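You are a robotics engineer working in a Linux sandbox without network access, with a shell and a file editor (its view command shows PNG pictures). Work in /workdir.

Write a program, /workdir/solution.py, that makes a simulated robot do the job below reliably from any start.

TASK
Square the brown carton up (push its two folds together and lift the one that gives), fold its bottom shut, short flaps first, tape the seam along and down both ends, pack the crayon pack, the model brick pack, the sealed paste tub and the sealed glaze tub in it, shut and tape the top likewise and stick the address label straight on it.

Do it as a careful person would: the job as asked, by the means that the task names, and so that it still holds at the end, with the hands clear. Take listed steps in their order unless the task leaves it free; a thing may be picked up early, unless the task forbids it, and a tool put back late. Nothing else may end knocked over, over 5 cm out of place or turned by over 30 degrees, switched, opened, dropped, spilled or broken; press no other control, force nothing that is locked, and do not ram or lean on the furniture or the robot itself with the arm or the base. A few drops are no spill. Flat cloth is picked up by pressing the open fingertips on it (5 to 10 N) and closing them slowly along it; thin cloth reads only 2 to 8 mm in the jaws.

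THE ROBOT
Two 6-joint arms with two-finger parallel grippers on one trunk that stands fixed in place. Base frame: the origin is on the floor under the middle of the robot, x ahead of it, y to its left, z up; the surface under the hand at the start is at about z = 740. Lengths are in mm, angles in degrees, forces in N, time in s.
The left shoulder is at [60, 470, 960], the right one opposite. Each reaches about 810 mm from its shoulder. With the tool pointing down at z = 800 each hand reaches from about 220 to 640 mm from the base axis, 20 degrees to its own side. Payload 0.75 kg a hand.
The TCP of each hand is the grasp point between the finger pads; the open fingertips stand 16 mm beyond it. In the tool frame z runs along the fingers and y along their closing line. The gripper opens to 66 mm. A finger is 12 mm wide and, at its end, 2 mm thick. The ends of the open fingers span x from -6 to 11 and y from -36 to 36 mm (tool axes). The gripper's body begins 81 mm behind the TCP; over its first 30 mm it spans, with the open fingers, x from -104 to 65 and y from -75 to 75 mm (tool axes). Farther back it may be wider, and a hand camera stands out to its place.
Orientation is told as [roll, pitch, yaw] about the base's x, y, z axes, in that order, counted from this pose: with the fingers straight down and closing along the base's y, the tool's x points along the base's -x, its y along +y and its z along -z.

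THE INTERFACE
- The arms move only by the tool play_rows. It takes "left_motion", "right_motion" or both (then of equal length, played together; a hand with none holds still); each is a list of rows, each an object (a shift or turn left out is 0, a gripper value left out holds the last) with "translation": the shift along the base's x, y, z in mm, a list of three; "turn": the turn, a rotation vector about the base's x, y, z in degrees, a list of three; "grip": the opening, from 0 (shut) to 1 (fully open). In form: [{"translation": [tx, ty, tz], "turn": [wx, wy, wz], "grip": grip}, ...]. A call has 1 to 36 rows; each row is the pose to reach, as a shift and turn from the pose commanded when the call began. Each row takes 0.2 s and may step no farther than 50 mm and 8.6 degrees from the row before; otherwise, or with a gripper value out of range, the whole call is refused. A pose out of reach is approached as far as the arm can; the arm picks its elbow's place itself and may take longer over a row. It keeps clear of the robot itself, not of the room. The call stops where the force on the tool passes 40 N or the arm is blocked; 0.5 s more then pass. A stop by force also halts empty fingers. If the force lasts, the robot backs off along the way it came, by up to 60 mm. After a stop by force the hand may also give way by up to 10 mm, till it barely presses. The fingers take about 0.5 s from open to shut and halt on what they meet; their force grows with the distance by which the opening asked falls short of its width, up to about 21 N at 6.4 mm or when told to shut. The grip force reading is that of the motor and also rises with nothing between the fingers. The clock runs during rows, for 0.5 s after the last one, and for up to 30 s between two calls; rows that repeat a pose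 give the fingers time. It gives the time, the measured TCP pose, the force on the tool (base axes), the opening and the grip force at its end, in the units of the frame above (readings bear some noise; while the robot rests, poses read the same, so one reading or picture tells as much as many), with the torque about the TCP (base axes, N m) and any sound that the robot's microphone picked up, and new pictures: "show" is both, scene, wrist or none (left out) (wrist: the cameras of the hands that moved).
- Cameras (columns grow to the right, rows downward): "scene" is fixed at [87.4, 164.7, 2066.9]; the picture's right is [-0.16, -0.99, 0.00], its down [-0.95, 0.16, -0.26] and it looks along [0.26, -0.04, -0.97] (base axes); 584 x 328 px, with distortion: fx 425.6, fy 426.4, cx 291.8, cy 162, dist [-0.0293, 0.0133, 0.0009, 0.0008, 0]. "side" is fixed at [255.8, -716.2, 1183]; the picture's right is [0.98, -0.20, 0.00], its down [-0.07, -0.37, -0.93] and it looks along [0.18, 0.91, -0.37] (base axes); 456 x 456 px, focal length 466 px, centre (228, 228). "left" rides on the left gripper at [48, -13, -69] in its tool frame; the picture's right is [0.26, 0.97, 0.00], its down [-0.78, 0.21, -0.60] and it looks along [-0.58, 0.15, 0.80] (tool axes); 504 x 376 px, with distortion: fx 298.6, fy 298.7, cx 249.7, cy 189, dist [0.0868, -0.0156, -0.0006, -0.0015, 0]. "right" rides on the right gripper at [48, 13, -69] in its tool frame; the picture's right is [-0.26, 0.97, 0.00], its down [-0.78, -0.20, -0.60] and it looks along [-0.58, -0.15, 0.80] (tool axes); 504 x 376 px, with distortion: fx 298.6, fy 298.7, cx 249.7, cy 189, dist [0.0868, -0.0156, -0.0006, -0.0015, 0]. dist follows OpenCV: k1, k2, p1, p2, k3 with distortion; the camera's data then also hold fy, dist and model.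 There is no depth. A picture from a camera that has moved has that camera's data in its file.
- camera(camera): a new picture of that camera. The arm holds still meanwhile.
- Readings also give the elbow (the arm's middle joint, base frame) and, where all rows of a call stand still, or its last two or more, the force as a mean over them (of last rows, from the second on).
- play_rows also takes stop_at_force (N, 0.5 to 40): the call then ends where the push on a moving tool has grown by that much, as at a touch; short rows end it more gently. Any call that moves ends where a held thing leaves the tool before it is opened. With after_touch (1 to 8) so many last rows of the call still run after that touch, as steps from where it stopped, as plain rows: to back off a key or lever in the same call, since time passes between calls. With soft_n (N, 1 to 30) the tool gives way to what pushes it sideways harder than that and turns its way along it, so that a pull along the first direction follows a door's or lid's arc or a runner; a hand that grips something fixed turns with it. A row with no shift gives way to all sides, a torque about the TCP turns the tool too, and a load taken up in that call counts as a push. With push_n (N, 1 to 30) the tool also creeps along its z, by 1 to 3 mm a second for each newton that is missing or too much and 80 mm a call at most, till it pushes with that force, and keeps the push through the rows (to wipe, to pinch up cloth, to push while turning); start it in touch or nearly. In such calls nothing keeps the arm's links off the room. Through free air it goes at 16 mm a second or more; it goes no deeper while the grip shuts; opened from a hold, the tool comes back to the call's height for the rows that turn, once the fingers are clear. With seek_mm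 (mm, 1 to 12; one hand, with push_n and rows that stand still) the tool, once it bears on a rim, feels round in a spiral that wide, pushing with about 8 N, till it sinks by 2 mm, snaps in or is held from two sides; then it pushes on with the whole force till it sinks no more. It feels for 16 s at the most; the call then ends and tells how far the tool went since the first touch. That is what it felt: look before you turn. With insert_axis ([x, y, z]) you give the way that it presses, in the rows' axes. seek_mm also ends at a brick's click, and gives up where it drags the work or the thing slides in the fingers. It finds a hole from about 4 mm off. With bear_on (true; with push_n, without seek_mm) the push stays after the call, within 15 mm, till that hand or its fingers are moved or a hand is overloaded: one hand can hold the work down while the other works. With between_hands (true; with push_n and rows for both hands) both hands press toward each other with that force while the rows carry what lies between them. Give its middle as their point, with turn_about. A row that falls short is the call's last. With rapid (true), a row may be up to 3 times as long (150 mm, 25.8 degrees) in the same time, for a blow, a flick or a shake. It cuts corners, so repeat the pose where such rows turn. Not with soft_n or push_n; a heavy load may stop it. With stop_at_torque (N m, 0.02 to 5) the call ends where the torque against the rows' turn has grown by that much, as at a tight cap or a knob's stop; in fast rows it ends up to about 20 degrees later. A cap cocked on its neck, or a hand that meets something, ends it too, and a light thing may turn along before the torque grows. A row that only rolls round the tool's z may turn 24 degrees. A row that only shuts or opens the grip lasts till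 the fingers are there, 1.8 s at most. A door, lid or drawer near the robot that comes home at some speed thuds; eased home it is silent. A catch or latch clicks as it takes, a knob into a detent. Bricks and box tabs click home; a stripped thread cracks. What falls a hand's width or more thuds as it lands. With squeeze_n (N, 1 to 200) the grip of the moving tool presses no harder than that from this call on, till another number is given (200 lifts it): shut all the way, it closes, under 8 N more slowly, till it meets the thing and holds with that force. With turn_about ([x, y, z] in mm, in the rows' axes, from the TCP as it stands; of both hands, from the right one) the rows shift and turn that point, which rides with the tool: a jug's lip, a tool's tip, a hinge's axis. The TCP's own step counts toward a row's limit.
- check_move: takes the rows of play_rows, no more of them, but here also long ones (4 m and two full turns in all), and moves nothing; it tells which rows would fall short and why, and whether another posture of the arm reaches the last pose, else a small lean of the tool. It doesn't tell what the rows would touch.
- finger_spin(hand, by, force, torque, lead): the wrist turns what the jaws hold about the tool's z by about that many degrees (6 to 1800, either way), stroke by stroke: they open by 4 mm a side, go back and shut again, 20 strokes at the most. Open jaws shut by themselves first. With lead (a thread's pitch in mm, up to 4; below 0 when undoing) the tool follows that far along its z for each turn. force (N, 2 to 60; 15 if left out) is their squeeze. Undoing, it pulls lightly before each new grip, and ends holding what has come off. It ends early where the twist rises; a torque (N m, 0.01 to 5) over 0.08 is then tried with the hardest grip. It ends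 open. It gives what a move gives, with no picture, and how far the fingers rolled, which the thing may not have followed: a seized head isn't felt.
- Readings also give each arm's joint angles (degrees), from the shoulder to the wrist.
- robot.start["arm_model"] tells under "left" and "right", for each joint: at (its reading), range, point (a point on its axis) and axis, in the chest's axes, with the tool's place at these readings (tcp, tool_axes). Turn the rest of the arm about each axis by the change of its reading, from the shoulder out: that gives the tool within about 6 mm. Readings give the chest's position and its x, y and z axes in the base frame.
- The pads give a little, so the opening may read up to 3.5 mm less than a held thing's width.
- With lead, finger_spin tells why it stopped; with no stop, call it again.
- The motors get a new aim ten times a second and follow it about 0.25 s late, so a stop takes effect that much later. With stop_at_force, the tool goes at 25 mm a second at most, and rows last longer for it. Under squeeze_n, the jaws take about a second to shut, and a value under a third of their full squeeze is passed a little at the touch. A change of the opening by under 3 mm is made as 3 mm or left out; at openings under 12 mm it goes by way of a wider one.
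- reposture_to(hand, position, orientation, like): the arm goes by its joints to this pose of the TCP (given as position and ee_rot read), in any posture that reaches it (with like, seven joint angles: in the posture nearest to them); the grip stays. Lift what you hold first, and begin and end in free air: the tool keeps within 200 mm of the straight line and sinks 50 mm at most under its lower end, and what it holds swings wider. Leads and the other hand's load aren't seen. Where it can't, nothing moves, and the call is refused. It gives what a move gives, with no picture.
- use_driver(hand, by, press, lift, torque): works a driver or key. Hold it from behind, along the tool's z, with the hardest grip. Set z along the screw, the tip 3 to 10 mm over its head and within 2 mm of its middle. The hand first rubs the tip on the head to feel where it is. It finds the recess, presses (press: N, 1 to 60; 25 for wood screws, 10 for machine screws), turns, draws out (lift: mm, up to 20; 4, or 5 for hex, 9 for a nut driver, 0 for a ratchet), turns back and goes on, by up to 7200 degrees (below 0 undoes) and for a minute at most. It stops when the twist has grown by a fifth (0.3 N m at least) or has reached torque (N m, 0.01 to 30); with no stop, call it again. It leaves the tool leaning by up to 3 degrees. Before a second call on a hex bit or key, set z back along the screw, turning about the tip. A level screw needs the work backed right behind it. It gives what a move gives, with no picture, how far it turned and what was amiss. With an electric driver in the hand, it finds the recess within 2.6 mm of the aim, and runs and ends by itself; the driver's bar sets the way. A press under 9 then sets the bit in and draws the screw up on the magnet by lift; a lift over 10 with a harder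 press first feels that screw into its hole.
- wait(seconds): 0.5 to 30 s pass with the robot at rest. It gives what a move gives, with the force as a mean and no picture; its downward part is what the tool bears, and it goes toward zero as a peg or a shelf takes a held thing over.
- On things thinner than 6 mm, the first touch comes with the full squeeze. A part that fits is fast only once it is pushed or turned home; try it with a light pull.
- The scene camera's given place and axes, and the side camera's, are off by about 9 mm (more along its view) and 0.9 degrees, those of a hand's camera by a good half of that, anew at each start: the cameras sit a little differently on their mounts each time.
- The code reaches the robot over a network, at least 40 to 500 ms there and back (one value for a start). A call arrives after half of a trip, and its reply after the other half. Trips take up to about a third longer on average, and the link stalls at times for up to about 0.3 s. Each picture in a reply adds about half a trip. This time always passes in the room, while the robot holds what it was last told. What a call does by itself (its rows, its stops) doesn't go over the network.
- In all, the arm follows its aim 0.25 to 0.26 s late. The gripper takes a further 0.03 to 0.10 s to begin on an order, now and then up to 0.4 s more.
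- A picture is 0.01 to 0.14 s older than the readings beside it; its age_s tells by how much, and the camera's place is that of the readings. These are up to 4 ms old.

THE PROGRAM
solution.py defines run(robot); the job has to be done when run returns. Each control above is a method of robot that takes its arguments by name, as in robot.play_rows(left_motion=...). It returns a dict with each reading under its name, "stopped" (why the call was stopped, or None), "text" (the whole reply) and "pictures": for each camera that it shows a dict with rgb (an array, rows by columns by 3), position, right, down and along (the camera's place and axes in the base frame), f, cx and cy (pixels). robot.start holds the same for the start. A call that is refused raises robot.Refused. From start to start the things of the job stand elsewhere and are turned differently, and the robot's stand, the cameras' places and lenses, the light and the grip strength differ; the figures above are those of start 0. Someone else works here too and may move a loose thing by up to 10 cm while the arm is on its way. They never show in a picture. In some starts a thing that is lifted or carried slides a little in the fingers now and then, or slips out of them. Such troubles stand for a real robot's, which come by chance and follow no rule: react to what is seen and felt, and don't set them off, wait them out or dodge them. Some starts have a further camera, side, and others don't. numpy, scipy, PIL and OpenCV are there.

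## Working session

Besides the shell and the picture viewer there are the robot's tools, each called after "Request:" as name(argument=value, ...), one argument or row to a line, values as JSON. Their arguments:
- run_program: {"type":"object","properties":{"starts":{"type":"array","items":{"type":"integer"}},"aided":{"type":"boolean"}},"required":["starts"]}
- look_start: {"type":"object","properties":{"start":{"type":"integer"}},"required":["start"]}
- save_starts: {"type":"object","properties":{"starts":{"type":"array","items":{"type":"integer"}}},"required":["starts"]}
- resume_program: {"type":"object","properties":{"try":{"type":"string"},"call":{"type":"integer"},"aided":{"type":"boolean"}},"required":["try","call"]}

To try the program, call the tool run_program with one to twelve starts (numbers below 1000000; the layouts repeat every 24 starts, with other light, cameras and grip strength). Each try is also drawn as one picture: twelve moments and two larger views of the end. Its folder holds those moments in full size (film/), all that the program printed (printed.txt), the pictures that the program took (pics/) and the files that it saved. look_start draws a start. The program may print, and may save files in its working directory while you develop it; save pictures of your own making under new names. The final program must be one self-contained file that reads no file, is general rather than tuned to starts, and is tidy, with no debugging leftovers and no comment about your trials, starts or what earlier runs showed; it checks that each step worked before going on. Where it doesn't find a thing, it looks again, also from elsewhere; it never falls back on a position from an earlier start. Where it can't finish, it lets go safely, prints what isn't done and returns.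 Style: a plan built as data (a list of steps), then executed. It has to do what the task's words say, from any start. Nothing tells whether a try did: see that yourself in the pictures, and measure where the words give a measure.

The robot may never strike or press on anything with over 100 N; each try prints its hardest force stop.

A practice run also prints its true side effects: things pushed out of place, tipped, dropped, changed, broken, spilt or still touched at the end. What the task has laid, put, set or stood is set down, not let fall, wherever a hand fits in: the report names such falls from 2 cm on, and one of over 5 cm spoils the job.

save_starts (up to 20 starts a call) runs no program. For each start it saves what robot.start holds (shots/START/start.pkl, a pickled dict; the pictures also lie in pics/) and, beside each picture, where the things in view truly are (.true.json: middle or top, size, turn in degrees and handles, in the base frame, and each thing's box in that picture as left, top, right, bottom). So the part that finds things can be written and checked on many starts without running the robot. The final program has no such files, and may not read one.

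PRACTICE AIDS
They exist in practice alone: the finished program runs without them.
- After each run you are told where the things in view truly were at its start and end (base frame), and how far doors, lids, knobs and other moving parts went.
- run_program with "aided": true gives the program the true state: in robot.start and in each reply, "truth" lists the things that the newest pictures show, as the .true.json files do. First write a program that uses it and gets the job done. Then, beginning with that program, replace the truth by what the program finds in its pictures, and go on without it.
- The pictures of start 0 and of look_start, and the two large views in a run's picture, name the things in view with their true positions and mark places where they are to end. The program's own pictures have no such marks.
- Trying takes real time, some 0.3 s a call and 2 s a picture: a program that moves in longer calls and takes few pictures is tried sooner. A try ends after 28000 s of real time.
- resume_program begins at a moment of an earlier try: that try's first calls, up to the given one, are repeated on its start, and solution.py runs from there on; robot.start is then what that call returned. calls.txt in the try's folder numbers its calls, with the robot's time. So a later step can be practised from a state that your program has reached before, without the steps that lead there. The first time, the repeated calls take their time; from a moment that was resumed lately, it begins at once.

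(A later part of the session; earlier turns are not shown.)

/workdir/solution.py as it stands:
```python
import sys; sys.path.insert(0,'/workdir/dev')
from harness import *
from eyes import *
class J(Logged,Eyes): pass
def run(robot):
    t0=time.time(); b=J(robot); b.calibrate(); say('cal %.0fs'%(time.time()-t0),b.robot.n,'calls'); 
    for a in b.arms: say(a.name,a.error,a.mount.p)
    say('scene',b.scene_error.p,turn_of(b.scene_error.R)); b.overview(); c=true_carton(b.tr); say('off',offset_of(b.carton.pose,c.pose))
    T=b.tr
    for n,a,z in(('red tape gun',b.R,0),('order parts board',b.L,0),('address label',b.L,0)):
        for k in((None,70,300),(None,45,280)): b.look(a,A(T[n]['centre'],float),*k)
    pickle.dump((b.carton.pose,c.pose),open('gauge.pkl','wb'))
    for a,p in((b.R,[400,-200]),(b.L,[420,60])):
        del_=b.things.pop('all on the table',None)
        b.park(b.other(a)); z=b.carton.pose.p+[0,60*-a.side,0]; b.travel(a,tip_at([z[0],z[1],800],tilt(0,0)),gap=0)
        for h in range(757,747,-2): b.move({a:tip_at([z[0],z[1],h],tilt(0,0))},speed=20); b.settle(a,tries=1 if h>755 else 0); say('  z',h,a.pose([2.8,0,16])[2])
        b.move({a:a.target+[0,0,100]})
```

```bash
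cd /workdir; ls; wc -l src/*.py dev/*.py solution.py
```

```text
dev
log.txt
m.png
pics
runs
shots
solution.py
src
start0
tmp
   309 src/arm.py
    77 src/carton.py
   221 src/eyes.py
   241 src/sight.py
    91 src/world.py
    15 dev/an_err.py
    36 dev/an_err2.py
    15 dev/an_fr2.py
    17 dev/an_fric.py
    23 dev/an_pack.py
    52 dev/an_tape.py
    22 dev/an_tape2.py
   290 dev/arm.py
    27 dev/carton.py
     7 dev/crop.py
   436 dev/dbg.py
    21 dev/dry.py
    30 dev/exp_cal.py
    61 dev/fit_finger.py
    66 dev/fit_flat.py
    30 dev/harness.py
    29 dev/lay.py
   178 dev/lib0.py
    17 dev/mkcal.py
    13 dev/mont.py
    26 dev/rect.py
    17 dev/top.py
    24 dev/vis0.py
    38 dev/viz.py
   103 dev/world.py
    17 solution.py
  2549 total
```

```bash
cd /workdir; cat src/arm.py; cat solution.py; cat dev/harness.py
```

```text
import numpy as np, cv2
from scipy.optimize import least_squares
from scipy.spatial.transform import Rotation

A = np.array
X, Y, Z = np.eye(3)
DOWN = np.diag([-1.0, 1.0, -1.0])
TABLE = 740.0


def unit(v):
    v = np.asarray(v, float)
    return v / np.linalg.norm(v)


def rx(a):
    c, s = np.cos(np.radians(a)), np.sin(np.radians(a))
    return A([[1.0, 0, 0], [0, c, -s], [0, s, c]])


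def ry(a):
    c, s = np.cos(np.radians(a)), np.sin(np.radians(a))
    return A([[c, 0, s], [0, 1.0, 0], [-s, 0, c]])


def rz(a):
    c, s = np.cos(np.radians(a)), np.sin(np.radians(a))
    return A([[c, -s, 0], [s, c, 0], [0, 0, 1.0]])


def turn(w):
    return cv2.Rodrigues(np.radians(np.asarray(w, float)))[0]


def turn_of(R):
    return np.degrees(Rotation.from_matrix(R).as_rotvec())


def wrap(a, period=360.0):
    return (a + period / 2) % period - period / 2


class Pose:
    """A place (mm) and three axes (the columns of R)."""

    def __init__(self, p=(0, 0, 0), R=None):
        self.p = np.asarray(p, float)
        self.R = np.eye(3) if R is None else R

    def __matmul__(self, other):
        return Pose(self.p + self.R @ other.p, self.R @ other.R)

    def __call__(self, points):
        return self.p + np.asarray(points, float) @ self.R.T

    def __add__(self, shift):
        return Pose(self.p + np.asarray(shift, float), self.R)

    def inv(self):
        return Pose(-self.R.T @ self.p, self.R.T)

    def toward(self, other, share):
        return Pose(self.p + (other.p - self.p) * share, turn(turn_of(other.R @ self.R.T) * share) @ self.R)

    def apart(self, other):
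        return np.linalg.norm(other.p - self.p), np.linalg.norm(turn_of(other.R @ self.R.T))


def axes(z, y):
    """Tool axes with the fingers along z and the closing line as near to y as may be."""
    z = unit(z)
    y = unit(np.asarray(y, float) - z * (z @ y))
    return np.column_stack([np.cross(y, z), y, z])


def tilt(bearing, angle, roll=0):
    """Tool axes with the fingers tipped from straight down toward a bearing."""
    return rz(bearing) @ ry(-angle) @ DOWN @ rz(roll)


def tip_at(place, R, x=2.8, y=0.0):
    """The pose that brings a point at the fingers' ends to this place."""
    return Pose(A(place, float) - R @ A([x, y, 16]), R)


def bearing_of(v):
    return np.degrees(np.arctan2(v[1], v[0]))


class Failed(Exception):
    pass


class Unreachable(Failed):
    pass


LIMITS = A([[-175, 175], [-104, 70], [8, 178], [-175, 175], [-105, 126], [-175, 175]], float)
UPPER, FORE, HAND = np.hypot(60, 300), 300.0, 199.7
GIVE = A([.69, .16, .15, .7, .5, 6.0])
FRICTION, LOAD_FRICTION = A([.1, .2, .33, .22, .22, 0]), A([0, .6, 0, 0, 0, 0])


class Arm:
    def __init__(self, name):
        self.name = name
        self.side = 1.0 if name == 'right' else -1.0
        self.shoulder = A([60, -470 * self.side, 960.0])
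        self.error = np.zeros(11)
        along = unit([-.5765, -.152 * self.side, .8028])
        self.mount = Pose([48.1, 12.8 * self.side, -69.7], axes(along, np.cross(along, [-.2556 * self.side, .9668, 0])))
        self.q = self.goal = self.aim = None
        self.trim = np.zeros(6)
        self.gap = 66.0
        self.load = None
        self.force, self.point = np.zeros(3), A([2.8, 0, 16])
        self.carried = np.zeros((0, 4))

    def chain(self, q):
        g = self.side
        upper = rz(g * q[0]) @ ry(q[1])
        fore = upper @ ry(q[2])
        elbow = self.shoulder + upper @ A([60, 0, 300.0])
        wrist = elbow + fore[:, 2] * FORE
        rolled = fore @ rz(g * q[3])
        R = rolled @ ry(q[4]) @ rz(g * q[5])
        joints = [g * Z, upper[:, 1], upper[:, 1], g * fore[:, 2], rolled[:, 1], g * R[:, 2]]
        return Pose(wrist + R[:, 2] * HAND, R), elbow, wrist, joints

    def solve(self, pose, near):
        w = pose.p - pose.R[:, 2] * HAND - self.shoulder
        d = np.linalg.norm(w)
        if not 60 < d < UPPER + FORE - .01:
            raise Unreachable(self.name)
        swing = np.degrees(np.arctan2(w[1], w[0]))
        lean = np.degrees(np.arctan2(np.hypot(w[0], w[1]), w[2]))
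        lift = lean - np.degrees(np.arccos((UPPER ** 2 + d * d - FORE ** 2) / (2 * UPPER * d)) + np.arctan2(60, 300))
        fore = lean + np.degrees(np.arccos((FORE ** 2 + d * d - UPPER ** 2) / (2 * FORE * d)))
        M = (rz(swing) @ ry(fore)).T @ pose.R
        bend = np.degrees(np.arccos(np.clip(M[2, 2], -1, 1)))
        roll, spin = np.degrees(np.arctan2([M[1, 2], M[2, 1]], [M[0, 2], -M[2, 0]])) * self.side
        both = [A([swing * self.side, lift, fore - lift, wrap(roll + k), s * bend, wrap(spin + k)])
                for s, k in ((1, 0), (-1, 180))]
        return min(both, key=lambda q: np.abs(q - near)[3:].sum())

    def base(self, error):
        R = turn([error[9], error[10], 0])
        return Pose(self.shoulder - R @ self.shoulder + error[6:9], R)

    def fk(self, q, error=None):
        error = self.error if error is None else error
        return self.base(error) @ self.chain(q + error[:6])[0]

    def ik(self, pose, near=None):
        near = A([0, 0, 0, 0, 60.0, 0]) if near is None else near
        return self.solve(self.base(self.error).inv() @ pose, near + self.error[:6]) - self.error[:6]

    def sag(self, q, force=np.zeros(3)):
        """How far the joints give under the arm's weight, its load and a force that it exerts."""
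        tool, elbow, wrist, joints = self.chain(q)
        loads = [(-7.8 * Z, self.shoulder * .35 + elbow * .65, 1), (-7.4 * Z, elbow * .45 + wrist * .55, 2),
                 (-6.9 * Z, tool([-15, 0, -130]), 5), (-force, tool(self.point), 5)]
        if self.load:
            loads.append((-9.81 * self.load[0] * Z, tool(self.load[1]), 5))
        pivots = A([self.shoulder, self.shoulder, elbow, wrist, wrist, wrist])
        torque = sum((np.cross(at - pivots, f) * joints).sum(1) * (np.arange(6) <= last) for f, at, last in loads)
        return GIVE * torque / 1000

    def motor_aim(self, q, force, drift=0.0):
        """What to command so that the joints get to q, drifting that way (-1 to 1) against their friction."""
        sag = self.sag(q, force)
        return self.chain(q - sag + (FRICTION + LOAD_FRICTION * np.abs(sag)) * drift + self.trim)[0]

    @property
    def pose(self):
        return self.fk(self.q)

    @property
    def target(self):
        return self.fk(self.goal)


def room(q):
    return np.minimum(q - LIMITS[:, 0], LIMITS[:, 1] - q).min()


class Rig:
    def __init__(self, robot):
        self.robot = robot
        self.L, self.R = Arm('left'), Arm('right')
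        self.arms = (self.L, self.R)
        self.stopped, self.sounds = None, ''
        self.read(robot.start)
        for arm in self.arms:
            arm.goal = arm.q
            arm.aim = arm.chain(arm.q - arm.sag(arm.q))[0]

    def read(self, reply):
        self.reply = reply
        for arm in self.arms:
            q = np.delete(A(reply[arm.name + '_joint angles'], float), 2)
            R = Rotation.from_euler('xyz', reply[arm.name + '_ee_rot'], degrees=True).as_matrix() @ DOWN
            try:
                fine = arm.solve(Pose(reply[arm.name + '_position'], R), q)
            except Unreachable:
                fine = q
            arm.q = fine if np.abs(fine - q).max() < .4 else q
            arm.gap = reply[arm.name + '_finger_gap']

    def sync(self, arm, q):
        """Command a pose outright, so that the shifts which follow start from a known one."""
        arm.goal, arm.trim = q, np.zeros(6)
        arm.aim = arm.motor_aim(q, arm.force)
        angles = Rotation.from_matrix(arm.aim.R @ DOWN).as_euler('xyz', degrees=True)
        self.read(self.robot.reposture_to(hand=arm.name, position=arm.aim.p.tolist(), orientation=angles.tolist(), like=np.insert(q, 2, 0).tolist()))

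    def play(self, tracks, grips=None, hold=0, forces=None, persist=4, **options):
        """tracks: each arm's joint angles, row by row; forces: what each is to exert by the end, or stage by stage."""
        count = max(len(t) for t in tracks.values())
        rows = {}
        for arm, track in tracks.items():
            track = list(track) + [track[-1]] * (count + hold - len(track))
            given = np.vstack([arm.force, (forces or {}).get(arm, arm.force)])
            at = np.arange(1, len(track) + 1) / count * (len(given) - 1)
            ramp = np.column_stack([np.interp(at, range(len(given)), f) for f in given.T])
            rows[arm], drift = [(arm.goal, arm.force, arm.aim)], np.zeros(6)
            for q, force in zip(track, ramp):
                drift = np.clip(drift + (q - rows[arm][-1][0]) / .06, -1, 1)
                rows[arm].append((q, force, arm.motor_aim(q, force, drift)))
        for i in range(count + hold, 0, -1):
            parts = int(max(max(A(r[i - 1][2].apart(r[i][2])) / [48, 8.3]) for r in rows.values())) + 1
            for r in rows.values():
                (q0, _, aim0), (q, force, aim) = r[i - 1:i + 1]
                r[i:i] = [(q0 + (q - q0) * k / parts, force, aim0.toward(aim, k / parts)) for k in range(1, parts)]
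        self.sounds = ''
        done, count = 1, len(rows[arm])
        while done < count:
            end = min(count, done + 34)
            for arm in rows:
                end = next((i for i in range(done + 1, end) if arm.aim.apart(rows[arm][i][2])[1] > 165), end)
            call = {}
            for arm in rows:
                arm.goal, arm.force, last = rows[arm][end - 1]
                aims = [row[2] for row in rows[arm][done:end]] + [last, arm.motor_aim(arm.goal, arm.force)]
                grip = {'grip': float(np.clip(grips[arm] / 66, 0, 1))} if grips and arm in grips else {}
                call[arm.name + '_motion'] = [dict(translation=(aim.p - arm.aim.p).tolist(), turn=turn_of(aim.R @ arm.aim.R.T).tolist(), **grip) for aim in aims]
                arm.aim = aims[-1]
            self.read(self.robot.play_rows(**call, **options))
            self.stopped = self.reply['stopped']
            self.sounds += ''.join(line for line in self.reply['text'].splitlines() if line.startswith('heard'))
            if self.stopped:
                self.note('STOP', self.stopped)
                if 'left the tool' in self.stopped and persist:
                    done = min(done + int(self.stopped.split()[3]) - 1, count - 1)
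                    for arm in self.arms:
                        if arm in rows:
                            arm.goal, arm.force, _ = rows[arm][done - 1]
                        self.sync(arm, arm.goal)
                    persist -= 1
                    continue
                for arm in self.arms if 'measured one' in self.stopped else rows:
                    arm.force = np.zeros(3)
                    self.sync(arm, arm.q)
                return False
            done = end
        return True

    def note(self, *words):
        print(*words)

    def tracks(self, paths, speed, spin):
        paths = {arm: list(p) if isinstance(p, (list, tuple)) else [p] for arm, p in paths.items()}
        legs = max(len(p) for p in paths.values())
        paths = {arm: [arm.target] + p + [p[-1]] * (legs - len(p)) for arm, p in paths.items()}
        tracks = {arm: [arm.goal] for arm in paths}
        for i in range(legs):
            n = max(max(d / speed, a / spin) for d, a in (p[i].apart(p[i + 1]) for p in paths.values()))
            n = max(1, int(np.ceil(n * 5)))
            for arm, p in paths.items():
                for k in range(1, n + 1):
                    q = arm.ik(p[i].toward(p[i + 1], k / n), tracks[arm][-1])
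                    if room(q) < 0 or np.abs(q - tracks[arm][-1]).max() > 40:
                        raise Unreachable(f'{arm.name} {q.round()}')
                    tracks[arm].append(q)
        return {arm: t[1:] for arm, t in tracks.items()}

    def move(self, paths, speed=100, spin=25, **options):
        return self.play(self.tracks(paths, speed, spin), **options)

    def swing(self, goals, **options):
        """Straight in joint space."""
        n = 1
        for arm, q in goals.items():
            poses = [arm.fk(arm.goal + (q - arm.goal) * u) for u in np.linspace(0, 1, 11)]
            n = max(n, max(max(d / 30, a / 6) for d, a in (a.apart(b) for a, b in zip(poses, poses[1:]))) * 10)
        n = int(np.ceil(n))
        return self.play({arm: [arm.goal + (q - arm.goal) * k / n for k in range(1, n + 1)] for arm, q in goals.items()}, **options)

    def settle(self, *arms, tries=3, within=1.0):
        for _ in range(tries):
            off = [arm for arm in arms if any(A(arm.pose.apart(arm.target)) > [within, .4])]
            if not off:
                break
            for arm in off:
                arm.trim = arm.trim + np.clip(arm.goal - arm.q, -3, 3)
            self.play({arm: [arm.goal] for arm in off}, hold=1)

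    def grip(self, gaps, hold=3, **options):
        return self.play({arm: [arm.goal] for arm in gaps}, grips=gaps, hold=hold, **options)
import sys; sys.path.insert(0,'/workdir/dev')
from harness import *
from eyes import *
class J(Logged,Eyes): pass
def run(robot):
    t0=time.time(); b=J(robot); b.calibrate(); say('cal %.0fs'%(time.time()-t0),b.robot.n,'calls'); 
    for a in b.arms: say(a.name,a.error,a.mount.p)
    say('scene',b.scene_error.p,turn_of(b.scene_error.R)); b.overview(); c=true_carton(b.tr); say('off',offset_of(b.carton.pose,c.pose))
    T=b.tr
    for n,a,z in(('red tape gun',b.R,0),('order parts board',b.L,0),('address label',b.L,0)):
        for k in((None,70,300),(None,45,280)): b.look(a,A(T[n]['centre'],float),*k)
    pickle.dump((b.carton.pose,c.pose),open('gauge.pkl','wb'))
    for a,p in((b.R,[400,-200]),(b.L,[420,60])):
        del_=b.things.pop('all on the table',None)
        b.park(b.other(a)); z=b.carton.pose.p+[0,60*-a.side,0]; b.travel(a,tip_at([z[0],z[1],800],tilt(0,0)),gap=0)
        for h in range(757,747,-2): b.move({a:tip_at([z[0],z[1],h],tilt(0,0))},speed=20); b.settle(a,tries=1 if h>755 else 0); say('  z',h,a.pose([2.8,0,16])[2])
        b.move({a:a.target+[0,0,100]})
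"""logging wrapper for production classes"""
import sys,os,pickle,time,traceback; sys.path[:0]=['/workdir/src','/workdir/dev']
import viz; from viz import *
import sight
LOG=open('log.txt','a',buffering=1)
def fmt(w):
    if isinstance(w,(float,np.floating)): return '%.2f'%w if abs(w)<10 else '%.1f'%w
    return str(w)
def say(*w): print(*map(fmt,w),file=LOG)
class Counted:
    def __init__(s,robot,n=0): s.robot,s.n,s.start=robot,n,robot.start
    def __getattr__(s,k):
        f=getattr(s.robot,k)
        def g(*a,**kw): s.n+=1; return f(*a,**kw)
        return g
class Logged:
    def __init__(s,robot):
        s.tr={}; s.now={}; s.shots=0; super().__init__(Counted(robot))
    def note(s,*w): say('   ',*w)
    def read(s,r):
        super().read(r); s.now={t['name']:t for t in r.get('truth') or []}; s.tr.update(s.now)
    def picture(s,c):
        r=s.robot.camera(camera=c)
        if 'left_position' in r: s.read(r)
        s.now={t['name']:t for t in r.get('truth') or []}; s.tr.update(s.now); s.shots+=1; return r['pictures'][c]
    def keep(s,v,c):
        v.id='%03d%s'%(s.shots,c[0]); v.truth=s.now
        pickle.dump(dict(rgb=cv2.imencode('.png',v.rgb)[1],hidden=np.packbits(v.hidden),pose=v.pose,f=v.f,centre=v.centre,truth=s.now,carton=s.carton,L=(s.L.pose,s.L.gap),R=(s.R.pose,s.R.gap)),open('v%s.pkl'%v.id,'wb')); return v
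    def view(s,arm): return s.keep(super().view(arm),arm.name)
    def overview(s): return s.keep(super().overview(),'scene')
```

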